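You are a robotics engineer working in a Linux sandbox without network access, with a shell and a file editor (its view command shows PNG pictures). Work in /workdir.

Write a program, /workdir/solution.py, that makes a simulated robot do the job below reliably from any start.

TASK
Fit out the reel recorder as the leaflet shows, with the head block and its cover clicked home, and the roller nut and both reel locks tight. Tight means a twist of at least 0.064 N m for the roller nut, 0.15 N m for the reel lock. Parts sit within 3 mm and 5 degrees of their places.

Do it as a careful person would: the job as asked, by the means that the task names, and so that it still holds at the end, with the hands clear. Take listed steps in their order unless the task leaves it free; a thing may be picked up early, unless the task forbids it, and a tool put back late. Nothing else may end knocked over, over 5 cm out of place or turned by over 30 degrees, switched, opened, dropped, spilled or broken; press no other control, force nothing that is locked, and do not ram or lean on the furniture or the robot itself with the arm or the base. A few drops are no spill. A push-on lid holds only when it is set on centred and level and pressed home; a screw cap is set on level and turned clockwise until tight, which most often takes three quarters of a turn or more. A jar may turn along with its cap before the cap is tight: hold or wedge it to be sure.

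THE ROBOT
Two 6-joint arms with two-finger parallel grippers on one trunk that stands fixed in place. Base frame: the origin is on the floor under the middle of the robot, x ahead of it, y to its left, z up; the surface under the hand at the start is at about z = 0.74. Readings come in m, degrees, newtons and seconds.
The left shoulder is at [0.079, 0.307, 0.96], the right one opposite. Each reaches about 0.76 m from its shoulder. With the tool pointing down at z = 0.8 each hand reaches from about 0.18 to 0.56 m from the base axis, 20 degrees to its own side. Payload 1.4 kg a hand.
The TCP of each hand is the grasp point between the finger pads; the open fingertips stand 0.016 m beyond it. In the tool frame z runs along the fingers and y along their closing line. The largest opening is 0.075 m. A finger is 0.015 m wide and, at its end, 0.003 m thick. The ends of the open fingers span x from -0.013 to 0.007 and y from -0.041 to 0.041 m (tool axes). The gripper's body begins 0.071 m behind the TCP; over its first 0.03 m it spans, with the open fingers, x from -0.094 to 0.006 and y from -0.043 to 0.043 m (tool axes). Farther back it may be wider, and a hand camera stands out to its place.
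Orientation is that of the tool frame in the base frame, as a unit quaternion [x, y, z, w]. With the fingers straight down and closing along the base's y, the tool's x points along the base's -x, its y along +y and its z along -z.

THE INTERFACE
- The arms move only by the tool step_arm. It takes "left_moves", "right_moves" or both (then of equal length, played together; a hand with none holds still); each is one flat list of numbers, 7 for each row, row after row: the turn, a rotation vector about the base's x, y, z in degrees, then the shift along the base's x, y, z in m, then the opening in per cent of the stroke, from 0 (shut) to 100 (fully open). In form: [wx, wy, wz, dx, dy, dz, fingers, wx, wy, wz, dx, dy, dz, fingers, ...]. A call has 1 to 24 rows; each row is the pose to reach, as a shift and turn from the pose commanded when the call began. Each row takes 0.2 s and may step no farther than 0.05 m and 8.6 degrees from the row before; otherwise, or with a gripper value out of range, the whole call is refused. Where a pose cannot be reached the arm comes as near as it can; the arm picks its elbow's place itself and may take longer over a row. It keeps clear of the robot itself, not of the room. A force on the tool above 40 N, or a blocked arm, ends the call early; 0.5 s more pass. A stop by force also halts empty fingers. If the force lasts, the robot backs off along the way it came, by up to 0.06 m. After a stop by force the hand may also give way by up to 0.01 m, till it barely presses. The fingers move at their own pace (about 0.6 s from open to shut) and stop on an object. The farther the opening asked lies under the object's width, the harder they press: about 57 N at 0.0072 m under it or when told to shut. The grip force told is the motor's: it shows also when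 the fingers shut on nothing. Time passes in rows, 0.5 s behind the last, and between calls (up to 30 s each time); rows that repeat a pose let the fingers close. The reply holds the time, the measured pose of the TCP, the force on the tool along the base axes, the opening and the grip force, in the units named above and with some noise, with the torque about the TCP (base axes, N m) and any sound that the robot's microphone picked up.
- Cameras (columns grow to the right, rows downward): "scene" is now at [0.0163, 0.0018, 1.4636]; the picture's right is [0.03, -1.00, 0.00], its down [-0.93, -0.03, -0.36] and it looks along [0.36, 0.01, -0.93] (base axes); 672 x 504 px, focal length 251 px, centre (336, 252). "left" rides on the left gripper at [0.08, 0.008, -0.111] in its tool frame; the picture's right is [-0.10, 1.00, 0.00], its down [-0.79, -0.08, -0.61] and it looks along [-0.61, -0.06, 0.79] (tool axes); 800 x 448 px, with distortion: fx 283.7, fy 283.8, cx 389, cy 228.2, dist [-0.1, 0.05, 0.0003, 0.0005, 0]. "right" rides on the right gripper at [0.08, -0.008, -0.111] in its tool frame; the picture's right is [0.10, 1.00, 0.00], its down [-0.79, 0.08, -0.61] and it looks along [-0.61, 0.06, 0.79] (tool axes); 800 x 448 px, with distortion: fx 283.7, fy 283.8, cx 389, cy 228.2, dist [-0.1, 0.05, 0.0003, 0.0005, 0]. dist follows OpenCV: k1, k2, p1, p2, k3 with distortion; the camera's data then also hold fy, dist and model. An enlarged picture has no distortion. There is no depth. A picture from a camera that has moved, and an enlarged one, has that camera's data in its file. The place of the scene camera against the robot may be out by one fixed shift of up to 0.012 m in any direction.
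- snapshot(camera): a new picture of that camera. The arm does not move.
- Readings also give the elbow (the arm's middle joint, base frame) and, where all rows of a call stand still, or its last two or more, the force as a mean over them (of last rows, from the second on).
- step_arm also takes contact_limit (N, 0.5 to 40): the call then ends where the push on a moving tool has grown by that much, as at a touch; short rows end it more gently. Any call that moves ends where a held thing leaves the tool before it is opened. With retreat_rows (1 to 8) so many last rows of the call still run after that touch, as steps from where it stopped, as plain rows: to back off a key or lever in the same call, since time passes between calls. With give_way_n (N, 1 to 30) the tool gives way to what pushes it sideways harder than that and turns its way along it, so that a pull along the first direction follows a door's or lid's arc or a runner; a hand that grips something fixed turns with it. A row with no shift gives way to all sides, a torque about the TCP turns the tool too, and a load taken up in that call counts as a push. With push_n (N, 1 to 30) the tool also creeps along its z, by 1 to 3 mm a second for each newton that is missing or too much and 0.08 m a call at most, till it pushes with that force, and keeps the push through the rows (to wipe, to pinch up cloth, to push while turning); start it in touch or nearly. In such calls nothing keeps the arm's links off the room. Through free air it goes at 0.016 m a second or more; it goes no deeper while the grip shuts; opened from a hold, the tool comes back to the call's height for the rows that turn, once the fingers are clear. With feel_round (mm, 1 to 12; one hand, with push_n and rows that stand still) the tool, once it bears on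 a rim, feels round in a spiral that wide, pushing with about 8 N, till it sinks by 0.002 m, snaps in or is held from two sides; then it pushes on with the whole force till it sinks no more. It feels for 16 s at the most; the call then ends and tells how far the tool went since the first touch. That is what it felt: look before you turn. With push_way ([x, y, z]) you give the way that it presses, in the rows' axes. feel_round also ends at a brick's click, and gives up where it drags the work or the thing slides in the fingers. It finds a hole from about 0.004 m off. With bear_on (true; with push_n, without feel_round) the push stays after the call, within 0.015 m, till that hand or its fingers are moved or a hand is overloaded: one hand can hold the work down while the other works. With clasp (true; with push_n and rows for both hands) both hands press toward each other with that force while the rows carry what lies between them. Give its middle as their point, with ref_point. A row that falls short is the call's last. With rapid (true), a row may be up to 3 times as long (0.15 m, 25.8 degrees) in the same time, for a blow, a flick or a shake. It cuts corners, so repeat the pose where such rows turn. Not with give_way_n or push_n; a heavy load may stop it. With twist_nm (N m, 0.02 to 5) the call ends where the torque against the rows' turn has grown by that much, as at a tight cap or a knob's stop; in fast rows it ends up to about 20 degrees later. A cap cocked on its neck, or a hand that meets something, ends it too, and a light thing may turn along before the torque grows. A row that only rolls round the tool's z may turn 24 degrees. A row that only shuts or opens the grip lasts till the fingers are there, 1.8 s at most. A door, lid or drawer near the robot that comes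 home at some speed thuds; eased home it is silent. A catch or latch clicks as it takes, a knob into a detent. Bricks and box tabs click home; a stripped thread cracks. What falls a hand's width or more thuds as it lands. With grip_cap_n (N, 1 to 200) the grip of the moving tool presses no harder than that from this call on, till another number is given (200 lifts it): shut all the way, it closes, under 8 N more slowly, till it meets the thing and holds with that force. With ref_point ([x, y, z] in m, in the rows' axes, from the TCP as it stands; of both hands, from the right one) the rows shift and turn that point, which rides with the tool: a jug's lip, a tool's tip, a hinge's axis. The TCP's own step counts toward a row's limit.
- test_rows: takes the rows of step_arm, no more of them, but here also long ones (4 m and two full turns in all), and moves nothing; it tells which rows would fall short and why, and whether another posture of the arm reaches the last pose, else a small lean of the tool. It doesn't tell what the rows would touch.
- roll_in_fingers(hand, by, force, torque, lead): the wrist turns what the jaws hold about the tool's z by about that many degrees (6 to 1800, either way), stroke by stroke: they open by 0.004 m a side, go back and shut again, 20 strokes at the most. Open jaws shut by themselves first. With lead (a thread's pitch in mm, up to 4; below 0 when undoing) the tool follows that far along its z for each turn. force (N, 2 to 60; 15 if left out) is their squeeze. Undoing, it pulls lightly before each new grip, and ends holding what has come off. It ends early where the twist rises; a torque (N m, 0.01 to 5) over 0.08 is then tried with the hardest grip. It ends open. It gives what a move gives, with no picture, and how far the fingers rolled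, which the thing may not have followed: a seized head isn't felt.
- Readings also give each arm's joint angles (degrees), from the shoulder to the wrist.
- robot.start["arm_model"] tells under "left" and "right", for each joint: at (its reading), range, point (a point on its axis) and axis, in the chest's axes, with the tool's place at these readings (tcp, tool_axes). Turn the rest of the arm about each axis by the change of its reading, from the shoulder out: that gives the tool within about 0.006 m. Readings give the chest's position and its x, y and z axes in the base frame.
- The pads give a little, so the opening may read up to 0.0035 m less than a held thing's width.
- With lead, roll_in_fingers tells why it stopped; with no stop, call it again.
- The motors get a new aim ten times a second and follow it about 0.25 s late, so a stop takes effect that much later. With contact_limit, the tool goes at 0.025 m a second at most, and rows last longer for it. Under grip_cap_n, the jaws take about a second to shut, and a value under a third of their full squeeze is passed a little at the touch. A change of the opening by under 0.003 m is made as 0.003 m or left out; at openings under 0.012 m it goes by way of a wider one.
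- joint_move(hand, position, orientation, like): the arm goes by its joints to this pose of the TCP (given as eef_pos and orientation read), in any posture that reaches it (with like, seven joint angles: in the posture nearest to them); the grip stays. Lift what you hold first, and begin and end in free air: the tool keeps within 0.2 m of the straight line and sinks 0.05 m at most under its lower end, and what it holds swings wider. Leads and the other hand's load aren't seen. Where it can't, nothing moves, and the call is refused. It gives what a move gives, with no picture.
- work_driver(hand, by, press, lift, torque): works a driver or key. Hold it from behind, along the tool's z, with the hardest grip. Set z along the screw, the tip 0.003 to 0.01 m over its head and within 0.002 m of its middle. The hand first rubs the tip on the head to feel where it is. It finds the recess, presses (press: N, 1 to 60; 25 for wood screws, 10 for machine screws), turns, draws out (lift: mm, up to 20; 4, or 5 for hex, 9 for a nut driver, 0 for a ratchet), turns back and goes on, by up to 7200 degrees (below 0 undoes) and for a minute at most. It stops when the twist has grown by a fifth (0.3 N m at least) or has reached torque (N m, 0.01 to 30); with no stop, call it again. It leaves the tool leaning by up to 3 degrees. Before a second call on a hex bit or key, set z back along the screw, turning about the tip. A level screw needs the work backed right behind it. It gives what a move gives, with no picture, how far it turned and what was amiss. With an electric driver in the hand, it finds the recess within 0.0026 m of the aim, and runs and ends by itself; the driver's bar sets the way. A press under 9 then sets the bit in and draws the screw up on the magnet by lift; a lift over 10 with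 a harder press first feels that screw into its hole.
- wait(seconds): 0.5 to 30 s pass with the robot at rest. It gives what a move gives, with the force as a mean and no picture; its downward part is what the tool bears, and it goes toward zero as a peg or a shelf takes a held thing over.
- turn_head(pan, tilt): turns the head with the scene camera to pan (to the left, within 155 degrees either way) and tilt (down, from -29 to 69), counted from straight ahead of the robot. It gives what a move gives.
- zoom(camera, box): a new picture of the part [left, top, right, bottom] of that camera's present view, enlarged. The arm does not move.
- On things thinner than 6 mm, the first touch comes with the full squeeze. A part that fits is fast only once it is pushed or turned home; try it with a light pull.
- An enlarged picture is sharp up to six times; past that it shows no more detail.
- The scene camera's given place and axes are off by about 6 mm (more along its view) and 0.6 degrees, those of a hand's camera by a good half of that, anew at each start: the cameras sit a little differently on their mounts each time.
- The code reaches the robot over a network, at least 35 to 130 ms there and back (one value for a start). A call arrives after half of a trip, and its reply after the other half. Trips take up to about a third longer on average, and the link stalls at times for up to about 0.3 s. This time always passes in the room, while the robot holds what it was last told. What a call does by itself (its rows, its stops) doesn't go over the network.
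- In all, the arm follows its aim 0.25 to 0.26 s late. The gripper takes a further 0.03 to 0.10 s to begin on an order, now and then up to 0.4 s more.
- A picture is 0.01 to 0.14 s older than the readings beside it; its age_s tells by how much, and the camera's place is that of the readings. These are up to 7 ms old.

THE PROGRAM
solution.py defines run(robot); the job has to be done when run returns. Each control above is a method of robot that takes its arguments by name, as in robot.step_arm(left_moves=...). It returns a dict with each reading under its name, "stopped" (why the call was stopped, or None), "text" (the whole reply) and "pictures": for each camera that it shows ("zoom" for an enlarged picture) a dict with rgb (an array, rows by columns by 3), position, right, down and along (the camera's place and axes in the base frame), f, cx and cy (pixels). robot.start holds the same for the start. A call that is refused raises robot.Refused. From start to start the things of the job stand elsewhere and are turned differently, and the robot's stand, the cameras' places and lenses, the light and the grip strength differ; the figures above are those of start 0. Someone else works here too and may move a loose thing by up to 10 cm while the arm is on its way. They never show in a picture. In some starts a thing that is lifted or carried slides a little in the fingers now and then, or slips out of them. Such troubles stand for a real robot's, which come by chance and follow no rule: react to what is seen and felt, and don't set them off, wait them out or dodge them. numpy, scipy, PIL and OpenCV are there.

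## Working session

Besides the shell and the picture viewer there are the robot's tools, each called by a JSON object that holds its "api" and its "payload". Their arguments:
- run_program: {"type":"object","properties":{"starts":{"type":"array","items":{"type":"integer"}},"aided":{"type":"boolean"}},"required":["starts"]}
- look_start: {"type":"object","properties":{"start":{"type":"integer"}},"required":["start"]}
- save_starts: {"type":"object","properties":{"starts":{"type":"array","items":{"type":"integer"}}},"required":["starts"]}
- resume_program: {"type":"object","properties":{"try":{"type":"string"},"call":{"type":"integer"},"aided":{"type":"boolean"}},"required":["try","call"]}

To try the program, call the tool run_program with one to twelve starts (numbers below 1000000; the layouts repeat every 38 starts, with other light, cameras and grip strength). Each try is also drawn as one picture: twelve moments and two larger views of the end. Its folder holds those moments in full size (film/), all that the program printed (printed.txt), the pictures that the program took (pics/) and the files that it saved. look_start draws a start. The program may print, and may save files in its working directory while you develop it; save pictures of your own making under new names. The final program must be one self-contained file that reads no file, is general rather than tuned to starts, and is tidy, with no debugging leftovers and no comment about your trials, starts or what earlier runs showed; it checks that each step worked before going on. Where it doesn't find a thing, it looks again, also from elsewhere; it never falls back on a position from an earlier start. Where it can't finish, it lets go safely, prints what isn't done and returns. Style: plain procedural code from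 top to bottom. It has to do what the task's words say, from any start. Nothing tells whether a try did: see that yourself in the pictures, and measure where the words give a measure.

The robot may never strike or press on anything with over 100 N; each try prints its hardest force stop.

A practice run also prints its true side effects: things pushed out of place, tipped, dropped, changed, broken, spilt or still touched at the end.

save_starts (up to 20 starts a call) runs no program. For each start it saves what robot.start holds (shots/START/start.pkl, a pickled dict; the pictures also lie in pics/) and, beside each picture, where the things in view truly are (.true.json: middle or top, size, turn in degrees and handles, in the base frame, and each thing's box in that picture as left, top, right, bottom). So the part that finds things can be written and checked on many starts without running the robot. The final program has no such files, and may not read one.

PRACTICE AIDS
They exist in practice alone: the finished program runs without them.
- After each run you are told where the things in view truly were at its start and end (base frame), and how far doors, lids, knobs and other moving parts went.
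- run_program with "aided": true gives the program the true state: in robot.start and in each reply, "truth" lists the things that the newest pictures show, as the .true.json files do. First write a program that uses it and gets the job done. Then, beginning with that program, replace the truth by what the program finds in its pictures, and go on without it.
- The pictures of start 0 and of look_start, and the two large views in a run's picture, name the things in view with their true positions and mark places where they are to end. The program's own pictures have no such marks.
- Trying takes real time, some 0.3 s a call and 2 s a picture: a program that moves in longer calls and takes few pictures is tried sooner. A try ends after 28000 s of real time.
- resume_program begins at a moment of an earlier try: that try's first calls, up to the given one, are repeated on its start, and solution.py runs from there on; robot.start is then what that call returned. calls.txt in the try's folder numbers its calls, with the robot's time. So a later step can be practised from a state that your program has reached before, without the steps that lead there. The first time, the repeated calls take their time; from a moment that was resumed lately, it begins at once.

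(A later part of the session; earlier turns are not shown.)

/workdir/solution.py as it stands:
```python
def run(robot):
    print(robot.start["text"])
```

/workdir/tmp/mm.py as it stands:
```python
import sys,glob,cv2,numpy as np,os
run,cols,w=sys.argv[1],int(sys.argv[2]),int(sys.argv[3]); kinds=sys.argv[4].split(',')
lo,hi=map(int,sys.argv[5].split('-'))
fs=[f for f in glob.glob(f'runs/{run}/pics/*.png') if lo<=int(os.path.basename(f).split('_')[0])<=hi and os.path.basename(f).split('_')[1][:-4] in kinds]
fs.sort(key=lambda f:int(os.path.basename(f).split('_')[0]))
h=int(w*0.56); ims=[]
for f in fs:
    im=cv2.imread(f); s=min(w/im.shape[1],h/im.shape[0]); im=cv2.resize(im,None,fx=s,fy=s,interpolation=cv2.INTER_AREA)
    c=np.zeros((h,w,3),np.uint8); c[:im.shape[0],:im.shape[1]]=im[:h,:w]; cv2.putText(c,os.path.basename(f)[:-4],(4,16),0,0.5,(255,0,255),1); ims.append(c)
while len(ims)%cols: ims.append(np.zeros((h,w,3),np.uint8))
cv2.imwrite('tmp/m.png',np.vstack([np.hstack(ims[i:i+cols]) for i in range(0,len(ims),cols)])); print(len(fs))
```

```bash
cd /workdir && cp solution_039.py solution.py; sed -n 1,32p solution.py; sed -n 128,230p solution.py
```

```text
import itertools
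import math
import re
from types import SimpleNamespace

import cv2
import numpy as np
from scipy.optimize import least_squares
from scipy.spatial import ConvexHull
from scipy.spatial.transform import Rotation

MM = 0.001
DEG = math.pi / 180
HANDS = ("left", "right")
JOINT_AXES = (2, 1, 1, 1, 0, 2)
JOINT_SCATTER = np.array([0.13, 0.2, 0.25, 0.17, 0.13, 0.13]) * DEG
JOINT_STIFFNESS = np.array([80, 80, 80, 20, 10, 10])
STROKE = 0.075
LEAST_BEND = 10 * DEG
RELAY_COST = 7.0
DRAG_COST = 8.0
HIDDEN_COST = 15.0
HOVER = 0.004
GIVE = 0.00015
BLOCKED = 0.007
TABLE_HEIGHT = 0.74
HEAD_POSES = ((7, 58), (-8, 62), (22, 55), (7, 48), (7, 68))
inv = np.linalg.inv
norm = np.linalg.norm


# ---------------------------------------------------------------- poses (4 x 4)


def post(x, y, radius, bottom, top):
    return drum(x, y, [(radius + 0.3, bottom), (radius + 0.3, top)], None, 10)


DECK_HEIGHT = 0.070
POSTS = ((-77, 43, 6, 31), (77, 43, 6, 31), (-77, 43, 26, 6), (77, 43, 26, 6), (-117, -62, 5, 24), (117, -62, 5, 24),
         (61, -74, 5, 27), (61, -54, 4, 17), (-48, -66, 5, 18), (-8, -66, 5, 18))
DECK = [
    loop([(141, -104, 0), (141, 104, 0)], -1, False), loop([(-141, 104, 0), (-141, -104, 0)], -1, False),
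    loop([(135, 111.1, 0), (-135, 111.1, 0)], 0, False, 3.5), loop([(-135, -110, 0), (135, -110, 0)], 0, False, 3),
    slab(-28, -66, 36, 17, 0, 6, 1, 1), post(-48, -66, 3, 6, 18), post(-8, -66, 2, 6, 18),
    post(61, -74, 3, 4, 27), post(61, -54, 3.5, 0, 17),
    *(drum(x, 43, [(25.9, 0), (25.9, 5), (24.9, 6)], 1) for x in (-77, 77)),
    *(post(x, 43, 4, 6, 31) for x in (-77, 77)),
    *(drum(x, y, [(7.9, 0), (7.9, 3), (6.9, 4)], 1, 24) for x, y in ((-117, -62), (117, -62), (61, -74))),
    *(post(x, -62, 3, 4, 24) for x in (-117, 117)),
]


LEAFLET = [loop([(-212, 0, 2), (212, 0, 2), (212, 139, 274), (-212, 139, 274)], -1)]
LEAFLET_LEAN = 27 * DEG


def reel_shape():
    shape = [loop(circle(0, 0, 64.2, 12, 72)), loop(circle(0, 0, 4.25, 12, 20)), drum(0, 0, [(22.7, 0), (22.7, 12)], None, 20)]
    outer, inner = 55.4, 49.5
    for middle in (0, 180):
        window = np.vstack([circle(0, 0, 58.1, 12, 20, middle - outer, middle + outer), circle(0, 0, 22.7, 12, 12, middle + inner, middle - inner)])
        blade = np.vstack([circle(0, 0, 63.7, 12, 6, middle + outer, middle + 180 - outer), circle(0, 0, 22, 12, 2, middle + inner, middle + 180 - inner)])
        shape += [loop(window), solid([blade, blade - [0, 0, 12]], None)]
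    return shape


def kind(shape, size, period, grips, low, colour, ring):
    """Size: half length, half width and height.  Period: the turn after which the part looks the same.
    Grips: (heading of the closing line, width).  Low: the finger tips' height over the part's foot.
    The colour shows on a ring of this radius on the top.
    """
    return SimpleNamespace(shape=shape, half=np.array(size[:2]) * MM, height=size[2] * MM, period=period * DEG,
                           round=size[0] == size[1], reel=size[0] == size[1] and period > 0,
                           grips=[(angle * DEG, width * MM) for angle, width in grips], low=low * MM, colour=colour, ring=ring)


# Colours are given against the table's, as logarithms: lightness, red over green, blue over green.
WOOD, BLACK = (0, 0, 0), (-1.65, -0.17, 0.3)
KINDS = {
    "guide roller": kind(
        [drum(0, 0, [(11.33, 0.3), (11.33, 3.2)]), drum(0, 0, [(9.2, 2), (9.2, 12)], None, 16), drum(0, 0, [(11.3, 12.5), (11.3, 15.4)]),
         loop(circle(0, 0, 10.75, 16)), loop(circle(0, 0, 10.75, 3.85), 1), loop(circle(0, 0, 3.35, 16, 20))],
        (11, 11, 16), 0, [(0, 22)], 2.5, (-0.6, 0.1, -0.9), 7.5),
    "pinch roller": kind(
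        [drum(0, 0, [(14.42, 0.5), (14.42, 11.3), (13.7, 12)], 1), loop(circle(0, 0, 6.6, 12, 24), -1), loop(circle(0, 0, 3.35, 12, 20))],
        (14, 14, 12), 0, [(0, 28)], 2.5, BLACK, 10.5),
    "roller nut": kind(
        [drum(0, 0, [(10.6, 3.8), (10.6, 13)]), loop(circle(0, 0, 9.85, 14)), loop(circle(0, 0, 3.35, 14, 20))],
        (10, 10, 14), 0, [(0, 20)], 3.5, (0.1, -0.17, 0.29), 7),
    "reel lock": kind(
        [drum(0, 0, [(15.25, 4.1), (15.25, 16.8), (14.3, 18)]), loop(circle(0, 0, 14.85, 17.4), -1), loop(circle(0, 0, 4.35, 18, 20), 1)],
        (15, 15, 18), 0, [(0, 29)], 4.5, (0.36, -0.21, 0.35), 9.5),
    "head block": kind(
        [slab(0, 1.6, 30, 10.4, 0, 19), loop(rectangle(0, 1.6, 30, 10.4, 19)), slab(0, -11, 23, 3, 3, 16, None),
         loop(circle(-20, 0, 3.33, 19, 20), 1), loop(circle(20, 0, 2.35, 19, 16), 1)],
        (30, 14, 19), 360, [(90, 26), (0, 60)], 4.5, (-0.6, -0.77, -0.15), 7.5),
    "head cover": kind(
        [slab(0, 0, 39.4, 20.4, 0.3, 32, 1, 0.6), loop(rectangle(0, 0, 34, 6.25, 32), -1)],
        (39.5, 20.5, 32), 180, [(90, 41)], 12, (-1.3, -0.14, 0.27), 16),
    "red reel": kind(reel_shape(), (64, 64, 12), 180, [(0, 51)], 2.5, (-0.55, 0.87, 0.19), 15),
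    "blue reel": kind(reel_shape(), (64, 64, 12), 180, [(0, 44)], 2.5, (-0.5, -0.7, 0.87), 15),
}
PLAIN_REEL = [loop(circle(0, 0, 64.2, 12, 72)), drum(0, 0, [(64.2, 0.2), (64.2, 11.8)], 0, 72)]

# A finger's cross-sections from its tip: z, front x, back x, thickness.
FINGER = ((16, 6, -4.6, 1.9), (14.5, 7, -7.5, 2.4), (-9.8, 7, -25, 6.6), (-30, 7, -38.4, 14.6), (-70, 7, -90, 30))


def finger_piece(side, opening, levels, spare, dark):
    corners = [(x, side * (opening / MM / 2 + y), z + spare) for z, front, back, thick in levels
               for x in (front + spare, back - spare) for y in (-spare, thick + spare)]
    return solid([corners], dark)


def finger_shape(opening):
    return [finger_piece(side, opening, *piece) for side in (-1, 1) for piece in ((FINGER[:3], 0, 1), (FINGER[2:], 1, None))]


def hand_shape(opening):
    """What fingers and gripper body hide, in the tool frame."""
    fingers = [finger_piece(side, opening, levels, 0.8, None) for side in (-1, 1) for levels in (FINGER[:3], FINGER[2:])]
    return fingers + [slab(-44, 0, 56, 52, -130, -66, None)]


# The leaflet's steps: kind, seat on the deck (mm), top of the pin that it goes over (mm), thread pitch (mm), twist (N m).
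STEPS = (("guide roller", (-117, -62, 4), 24, 0, 0), ("guide roller", (117, -62, 4), 24, 0, 0),
         ("head block", (-28, -66, 6), 18, 0, 0), ("head cover", (-28, -66, 0), 6, 0, 0),
         ("pinch roller", (61, -74, 4), 27, 0, 0), ("roller nut", (61, -74, 16), 27, 1.0, 0.064),
         ("red reel", (-77, 43, 6), 31, 0, 0), ("blue reel", (77, 43, 6), 31, 0, 0),
         ("reel lock", (-77, 43, 18), 31, 1.25, 0.15), ("reel lock", (77, 43, 18), 31, 1.25, 0.15))
THREAD_TURNS = 6
BLOCK_TOP = 0.025
```

```bash
cd /workdir && cmp solution.py solution_039.py && echo "final build was in place" && cat > solution.py <<'EOF'
def run(robot):
    print("\n".join(line for line in robot.start["text"].split("\n") if line.startswith(("left_eef", "left_mean", "left_ft_force", "left_open", "stop"))))
EOF
```

```text
final build was in place
```

{"api": "resume_program", "payload": {"try": "039_start206", "call": 335}}

```text
start 206: the program ran to its end; ended at 450 s after 0 calls; force stops 0; side effects: rec pinch is still touched; picture: runs/044_start206/film.png
truly, at the start (base frame, m): reel recorder middle [0.35, 0.022, 0.79], turned -85.0 degrees; guide roller middle [0.343, 0.392, 0.748], turned -1.0 degrees; guide roller middle [0.557, -0.162, 0.748], turned 158.0 degrees; rubber pinch roller middle [0.548, 0.489, 0.746], turned 83.0 degrees; red tape reel middle [0.423, -0.238, 0.746], turned -76.0 degrees; empty blue reel middle [0.393, 0.282, 0.746], turned -173.0 degrees; head block middle [0.538, 0.365, 0.749], turned 42.0 degrees; head cover middle [0.354, -0.468, 0.756], turned -109.0 degrees; roller nut middle [0.454, -0.376, 0.747], turned -172.0 degrees; reel lock middle [0.267, 0.238, 0.749], turned 93.0 degrees; reel lock middle [0.21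, -0.18, 0.749], turned -32.0 degrees
truly, at the end (base frame, m): reel recorder middle [0.35, 0.022, 0.79], turned -85.0 degrees; guide roller middle [0.278, 0.133, 0.822], turned 34.0 degrees; guide roller middle [0.297, -0.099, 0.822], turned -104.0 degrees; rubber pinch roller middle [0.281, -0.043, 0.831], turned -73.0 degrees; red tape reel middle [0.423, -0.238, 0.746], turned -76.0 degrees; empty blue reel middle [0.393, 0.282, 0.746], turned -173.0 degrees; head block middle [0.281, 0.045, 0.826], turned -86.0 degrees; head cover middle [0.282, 0.045, 0.826], turned 95.0 degrees; roller nut middle [0.454, -0.376, 0.747], turned -172.0 degrees; reel lock middle [0.267, 0.238, 0.749], turned 93.0 degrees; reel lock middle [0.21, -0.18, 0.749], turned -32.0 degrees; recorder leaflet middle [0.692, 0.115, 0.873], turned -90.0 degrees
left_eef_pos: [0.2837, -0.0405, 0.838]
left_ft_force: [0.3, -0.3, 32.7]
left_mean force: [0.21, -0.89, 31.35]
left_opening: 0.0272
```

{"api": "resume_program", "payload": {"try": "039_start209", "call": 347}}

```text
start 209: the program ran to its end; ended at 545 s after 0 calls; force stops 0; side effects: rec pinch is still touched; picture: runs/045_start209/film.png
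truly, at the start (base frame, m): reel recorder middle [0.406, 0.183, 0.79], turned -91.0 degrees; guide roller middle [0.604, 0.613, 0.748], turned 54.0 degrees; guide roller middle [0.352, -0.189, 0.748], turned 109.0 degrees; rubber pinch roller middle [0.483, 0.405, 0.746], turned 111.0 degrees; red tape reel middle [0.334, -0.076, 0.746], turned -8.0 degrees; empty blue reel middle [0.339, 0.443, 0.746], turned -106.0 degrees; head block middle [0.569, 0.274, 0.749], turned -150.0 degrees; head cover middle [0.555, -0.084, 0.756], turned 18.0 degrees; roller nut middle [0.535, -0.157, 0.747], turned 133.0 degrees; reel lock middle [0.495, 0.641, 0.749], turned -172.0 degrees; reel lock middle [0.431, -0.265, 0.749], turned -170.0 degrees
truly, at the end (base frame, m): reel recorder middle [0.406, 0.183, 0.79], turned -91.0 degrees; guide roller middle [0.346, 0.3, 0.822], turned -124.0 degrees; guide roller middle [0.343, 0.068, 0.822], turned 67.0 degrees; rubber pinch roller middle [0.331, 0.125, 0.831], turned 96.0 degrees; red tape reel middle [0.334, -0.076, 0.746], turned -8.0 degrees; empty blue reel middle [0.339, 0.443, 0.746], turned -106.0 degrees; head cover middle [0.341, 0.212, 0.826], turned 89.0 degrees; roller nut middle [0.535, -0.157, 0.747], turned 133.0 degrees; reel lock middle [0.495, 0.641, 0.749], turned -172.0 degrees; reel lock middle [0.431, -0.265, 0.749], turned -170.0 degrees; recorder leaflet middle [0.756, 0.196, 0.873], turned -88.0 degrees
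left_eef_pos: [0.3278, 0.1255, 0.8391]
left_ft_force: [1.0, -1.0, 22.8]
left_mean force: [1.92, -0.81, 22.56]
left_opening: 0.0275
```

{"api": "resume_program", "payload": {"try": "039_start212", "call": 426}}

```text
start 212: the program ran to its end; ended at 598 s after 0 calls; force stops 0; side effects: rec deck is still touched; rec pinch is still touched; picture: runs/046_start212/film.png
truly, at the start (base frame, m): reel recorder middle [0.398, 0.06, 0.79], turned -15.0 degrees; guide roller middle [0.488, 0.505, 0.748], turned -93.0 degrees; guide roller middle [0.378, -0.169, 0.748], turned 14.0 degrees; rubber pinch roller middle [0.518, 0.42, 0.746], turned 102.0 degrees; red tape reel middle [0.502, -0.188, 0.746], turned -85.0 degrees; empty blue reel middle [0.481, 0.31, 0.746], turned -86.0 degrees; head block middle [0.647, 0.464, 0.749], turned 29.0 degrees; head cover middle [0.428, -0.335, 0.756], turned 82.0 degrees; roller nut middle [0.584, -0.309, 0.747], turned -127.0 degrees; reel lock middle [0.662, 0.309, 0.749], turned 22.0 degrees; reel lock middle [0.369, -0.415, 0.749], turned -129.0 degrees
truly, at the end (base frame, m): reel recorder middle [0.398, 0.06, 0.79], turned -15.0 degrees; guide roller middle [0.27, 0.03, 0.822], turned -16.0 degrees; guide roller middle [0.495, -0.029, 0.822], turned -13.0 degrees; rubber pinch roller middle [0.437, -0.027, 0.831], turned 10.0 degrees; red tape reel middle [0.502, -0.188, 0.746], turned -85.0 degrees; empty blue reel middle [0.481, 0.31, 0.746], turned -86.0 degrees; head block middle [0.354, 0.003, 0.826], turned -15.0 degrees; head cover middle [0.355, 0.003, 0.826], turned 165.0 degrees; roller nut middle [0.584, -0.309, 0.747], turned -127.0 degrees; reel lock middle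 [0.662, 0.309, 0.749], turned 22.0 degrees; reel lock middle [0.369, -0.415, 0.749], turned -129.0 degrees; recorder leaflet middle [0.762, -0.012, 0.873], turned -91.0 degrees
left_eef_pos: [0.4316, -0.0297, 0.8428]
left_ft_force: [2.0, -1.2, 19.7]
left_mean force: [1.62, -0.98, 20.24]
left_opening: 0.0282
```

```bash
cd /workdir && cp solution_039.py solution.py && cmp solution.py solution_039.py && echo restored
```

```text
restored
```

```bash
cd /workdir && for d in runs/039_start*; do echo $d $(ls $d/pics | grep 'scene.png' | cut -d_ -f1 | sort -n | tr '\n' ' '); done
python3 tmp/mm.py 039_start203 4 400 left,right,scene 590-632 && cp tmp/m.png tmp/m203.png
python3 tmp/mm.py 039_start209 4 400 left,right,scene 41-66 && cp tmp/m.png tmp/m209a.png
python3 tmp/mm.py 039_start209 4 400 left,right,scene 545-580 && cp tmp/m.png tmp/m209b.png
python3 tmp/mm.py 039_start221 4 400 left,right,scene 325-360 && cp tmp/m.png tmp/m221a.png
python3 tmp/mm.py 039_start221 4 400 left,right,scene 630-672 && cp tmp/m.png tmp/m221b.png
python3 tmp/mm.py 039_start224 4 400 left,right,scene 108-140 && cp tmp/m.png tmp/m224.png
python3 tmp/mm.py 039_start227 4 400 left,right,scene 95-125 && cp tmp/m.png tmp/m227.png
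python3 - <<'EOF'
import cv2,numpy as np
for out,names in (('A',['m203','m209a','m209b']),('B',['m221a','m221b']),('C',['m224','m227'])):
    ims=[]
    for n in names:
        im=cv2.imread(f'tmp/{n}.png'); bar=np.full((22,im.shape[1],3),255,np.uint8); cv2.putText(bar,n,(4,17),0,0.6,(0,0,0),2); ims+=[bar,im]
    cv2.imwrite(f'tmp/ev{out}.png',np.vstack(ims))
EOF
```

```text
runs/039_start200 000 005 042 952
runs/039_start203 000 005 041 628 1006
runs/039_start206 000 005 041 984
runs/039_start209 000 005 043 063 576 1045
runs/039_start212 000 005 044 1064
runs/039_start215 000 005 043 1004
runs/039_start218 000 005 042 975
runs/039_start221 000 005 043 357 669 1096
runs/039_start224 000 005 042 137 1037
runs/039_start227 000 005 041 122 1013
runs/039_start230 000 005 041 270 313 315 357 359
runs/039_start233 000 005 041 1083
6
3
5
6
6
4
6
```

View /workdir/tmp/evA.png

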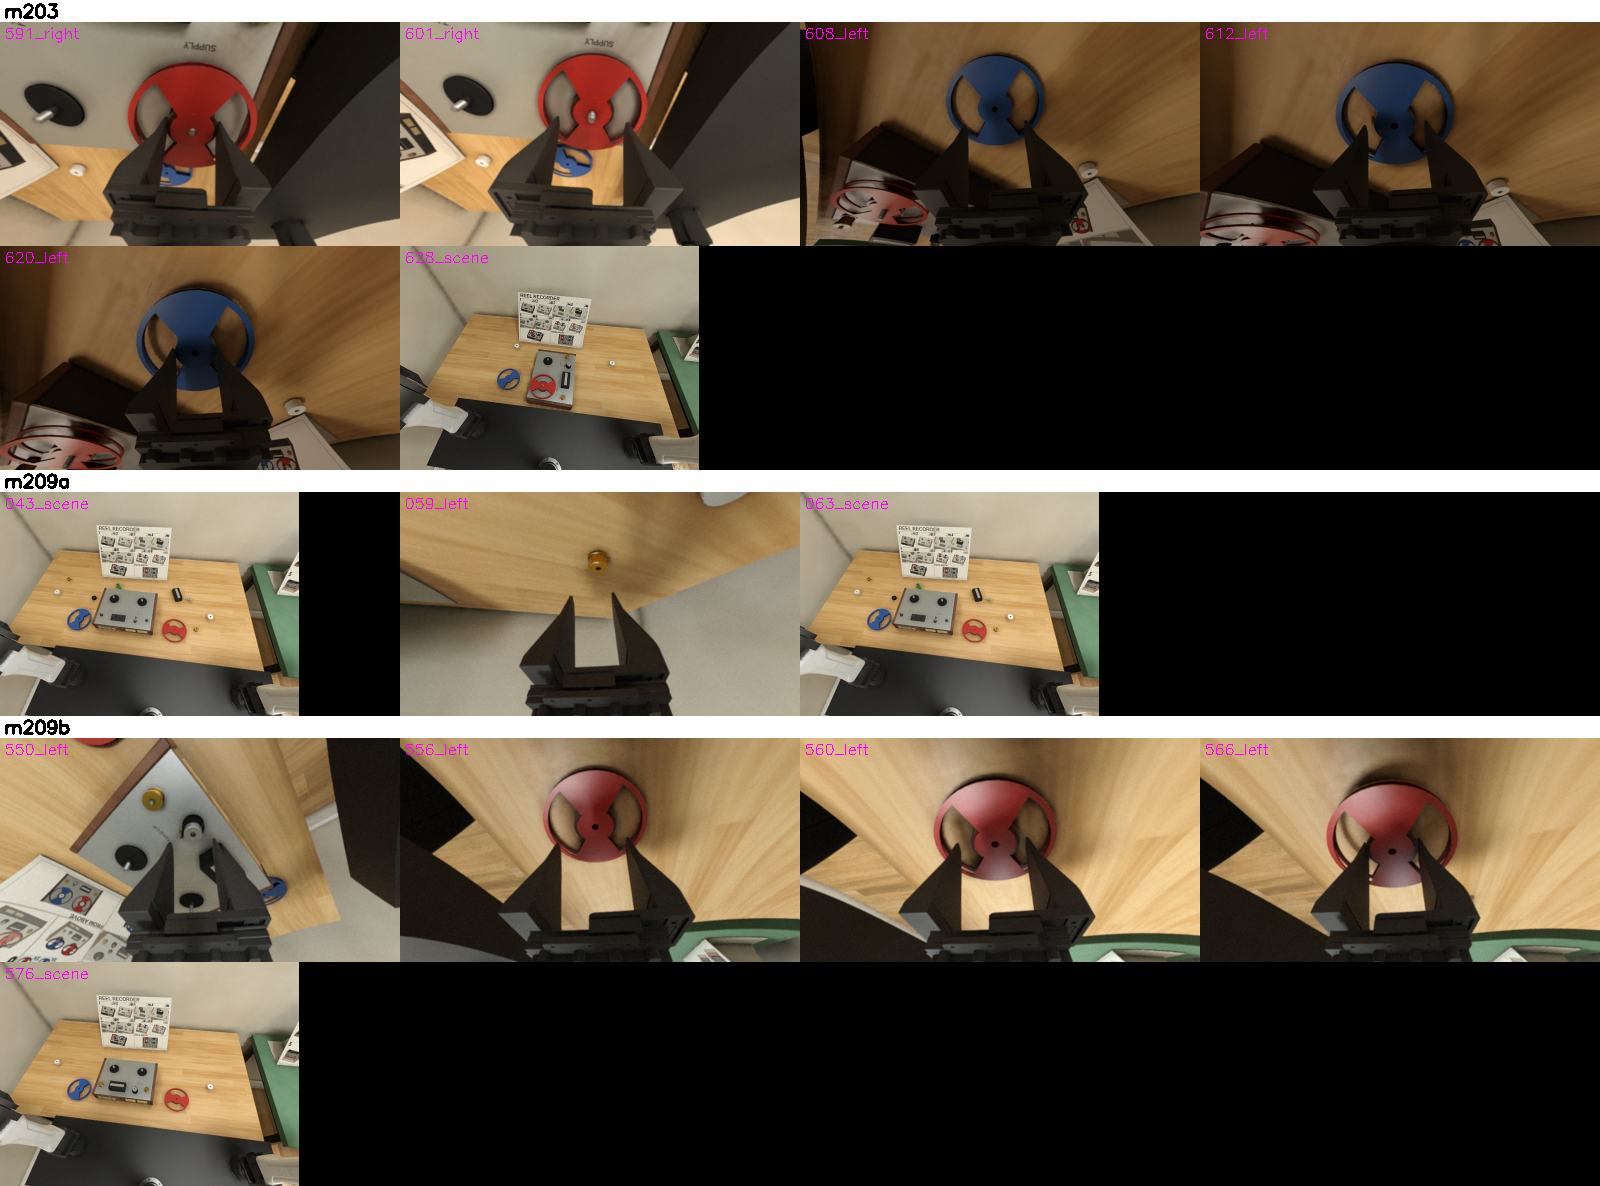

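View /workdir/tmp/evB.png

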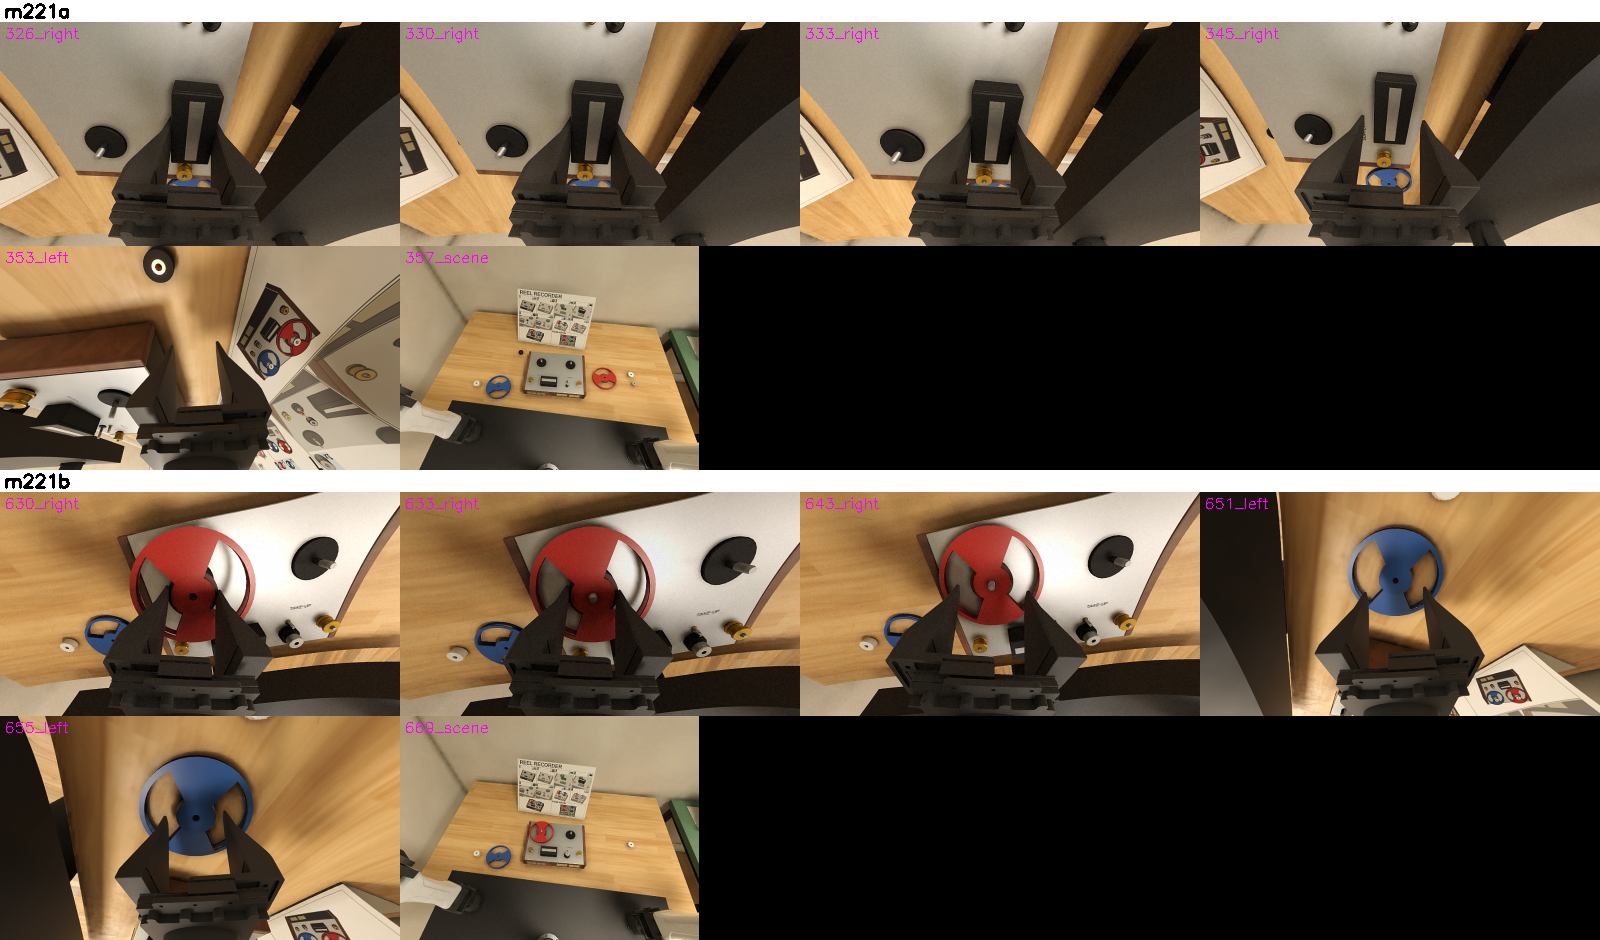

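View /workdir/tmp/evC.png

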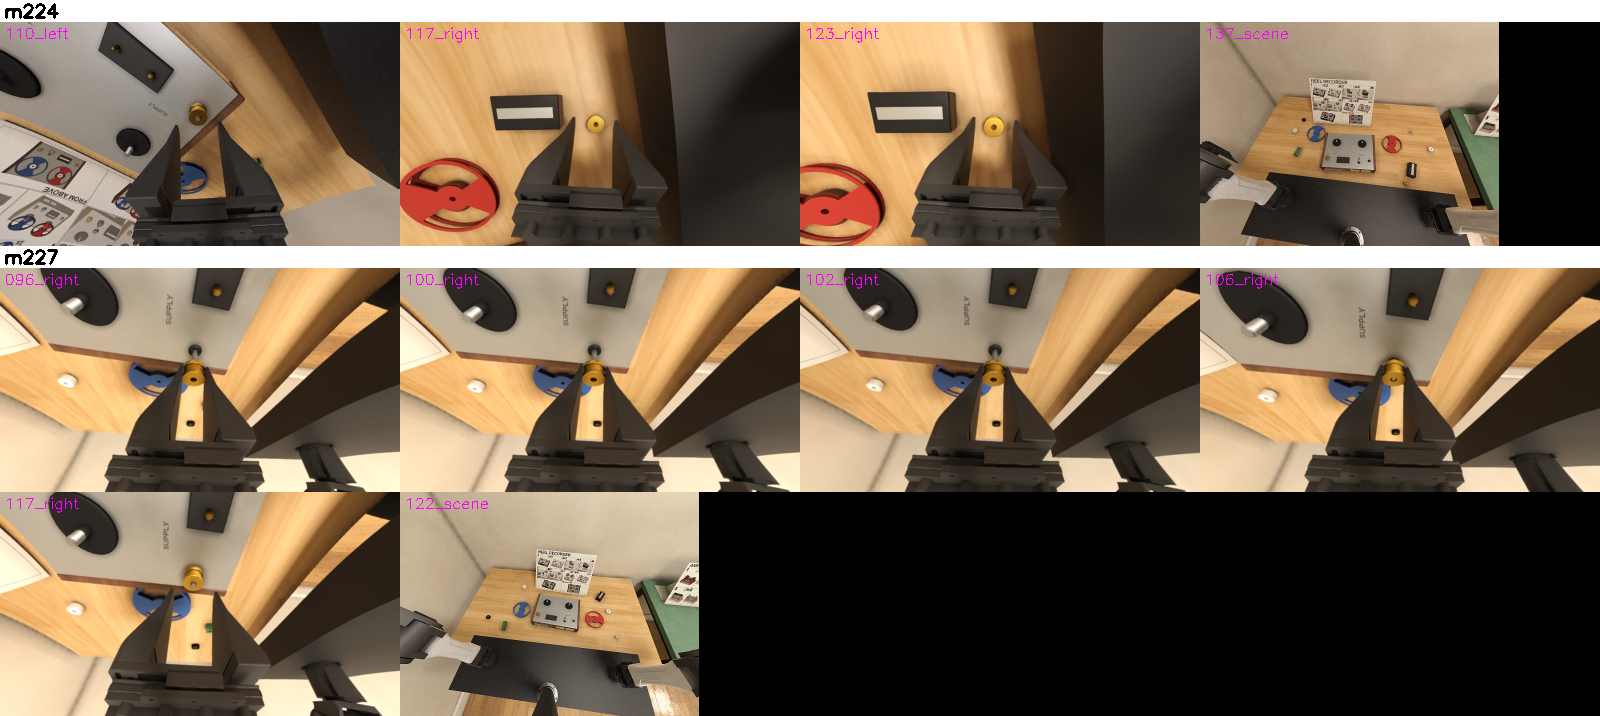

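```bash
cd /workdir && echo 203; sed -n 552,580p runs/039_start203/calls.txt | tr '\n' ';'; echo; echo 209; sed -n 505,530p runs/039_start209/calls.txt | tr '\n' ';'; echo; echo 221; sed -n 596,618p runs/039_start221/calls.txt | tr '\n' ';'; echo; echo 224; sed -n 102,118p runs/039_start224/calls.txt | tr '\n' ';'; echo; sed -n 515,522p solution.py; sed -n 1108,1135p solution.py
```

```text
203
552 880.0 s step_arm;553 883.4 s step_arm;554 884.2 s joint_move;555 889.2 s step_arm;556 890.3 s wait;557 890.4 s snapshot;558 890.5 s zoom;559 893.1 s step_arm;560 894.2 s wait;561 894.3 s snapshot;562 894.4 s zoom;563 896.8 s step_arm;564 898.4 s step_arm;565 900.0 s step_arm;566 901.8 s step_arm;567 903.4 s step_arm;568 904.5 s wait;569 904.6 s snapshot;570 904.7 s zoom;571 908.4 s step_arm;572 909.6 s step_arm;573 911.4 s step_arm;574 912.5 s wait;575 917.5 s step_arm;576 917.6 s snapshot;577 917.7 s zoom;578 917.8 s zoom;579 917.9 s zoom;580 918.0 s zoom;
209
505 914.4 s snapshot;506 915.0 s zoom;507 919.4 s step_arm;508 923.1 s step_arm;509 924.3 s wait;510 924.4 s snapshot;511 924.6 s zoom;512 927.3 s step_arm;513 928.5 s wait;514 928.6 s snapshot;515 928.8 s zoom;516 934.6 s step_arm;517 936.5 s step_arm;518 938.1 s step_arm;519 939.3 s wait;520 939.4 s snapshot;521 939.6 s zoom;522 942.8 s step_arm;523 943.7 s joint_move;524 944.9 s wait;525 946.1 s step_arm;526 948.6 s step_arm;527 949.8 s wait;528 953.6 s step_arm;529 957.3 s step_arm;530 957.4 s snapshot;
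221
596 997.9 s wait;597 998.0 s snapshot;598 998.1 s zoom;599 1000.8 s step_arm;600 1002.0 s wait;601 1002.2 s snapshot;602 1002.3 s zoom;603 1004.8 s step_arm;604 1006.5 s step_arm;605 1008.1 s step_arm;606 1009.8 s step_arm;607 1011.6 s step_arm;608 1014.9 s step_arm;609 1016.0 s wait;610 1017.6 s step_arm;611 1018.5 s joint_move;612 1020.4 s step_arm;613 1021.5 s wait;614 1027.0 s step_arm;615 1027.1 s snapshot;616 1027.2 s zoom;617 1027.4 s zoom;618 1027.6 s zoom;
224
102 164.5 s step_arm;103 165.6 s wait;104 165.7 s snapshot;105 165.8 s zoom;106 168.1 s step_arm;107 169.8 s step_arm;108 172.2 s step_arm;109 173.3 s wait;110 174.9 s step_arm;111 175.7 s joint_move;112 177.5 s step_arm;113 178.6 s wait;114 181.8 s step_arm;115 185.0 s step_arm;116 185.1 s snapshot;117 185.2 s zoom;118 185.3 s zoom;
def held_pose(arm):
    return tool_pose(arm) @ arm.holding


def has_part(arm):
    """Whether something keeps the shut fingers apart."""
    return arm.fingers == 0 and arm.opening > 0.008

def travel(job, arm, goal):
    """Takes the hand to a pose; where it is stopped, it draws off and tries once more, unless it has lost its part."""
    for attempt in range(2):
        take_bearings(job, arm)
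        if attempt:
            rest(job)
            if arm.held and not has_part(arm):
                break
            follow(job, arm, way_up(arm, tool_pose(arm), tool_pose(arm)[2, 3] + 0.04, 0.0))
            take_bearings(job, arm)
        if follow(job, arm, find_way(job, arm, goal), hold=2):
            return True
    return False


def park(job, arm):
    side = 1 if arm.hand == "left" else -1
    goal = shift(*arm.base[:2], job.table + 0.25) @ turn("z", side * 75 * DEG) @ shift(0.22, 0, 0) @ turn("y", math.pi)
    if norm(gap(tool_pose(arm), goal)[:3]) > 0.04:
        travel(job, arm, goal)


def make_room(job, arm):
    for other in job.arms:
        if other is not arm:
            park(job, other)
```

```bash
cd /workdir && cmp solution.py runs/039_start233/solution.py && echo "identical to the tested build" && python3 -c "import solution; print(callable(solution.run))" && grep -nE "open\(|np\.load|pickle|imread|imwrite|truth|DEV" solution.py
```

```text
identical to the tested build
True
```

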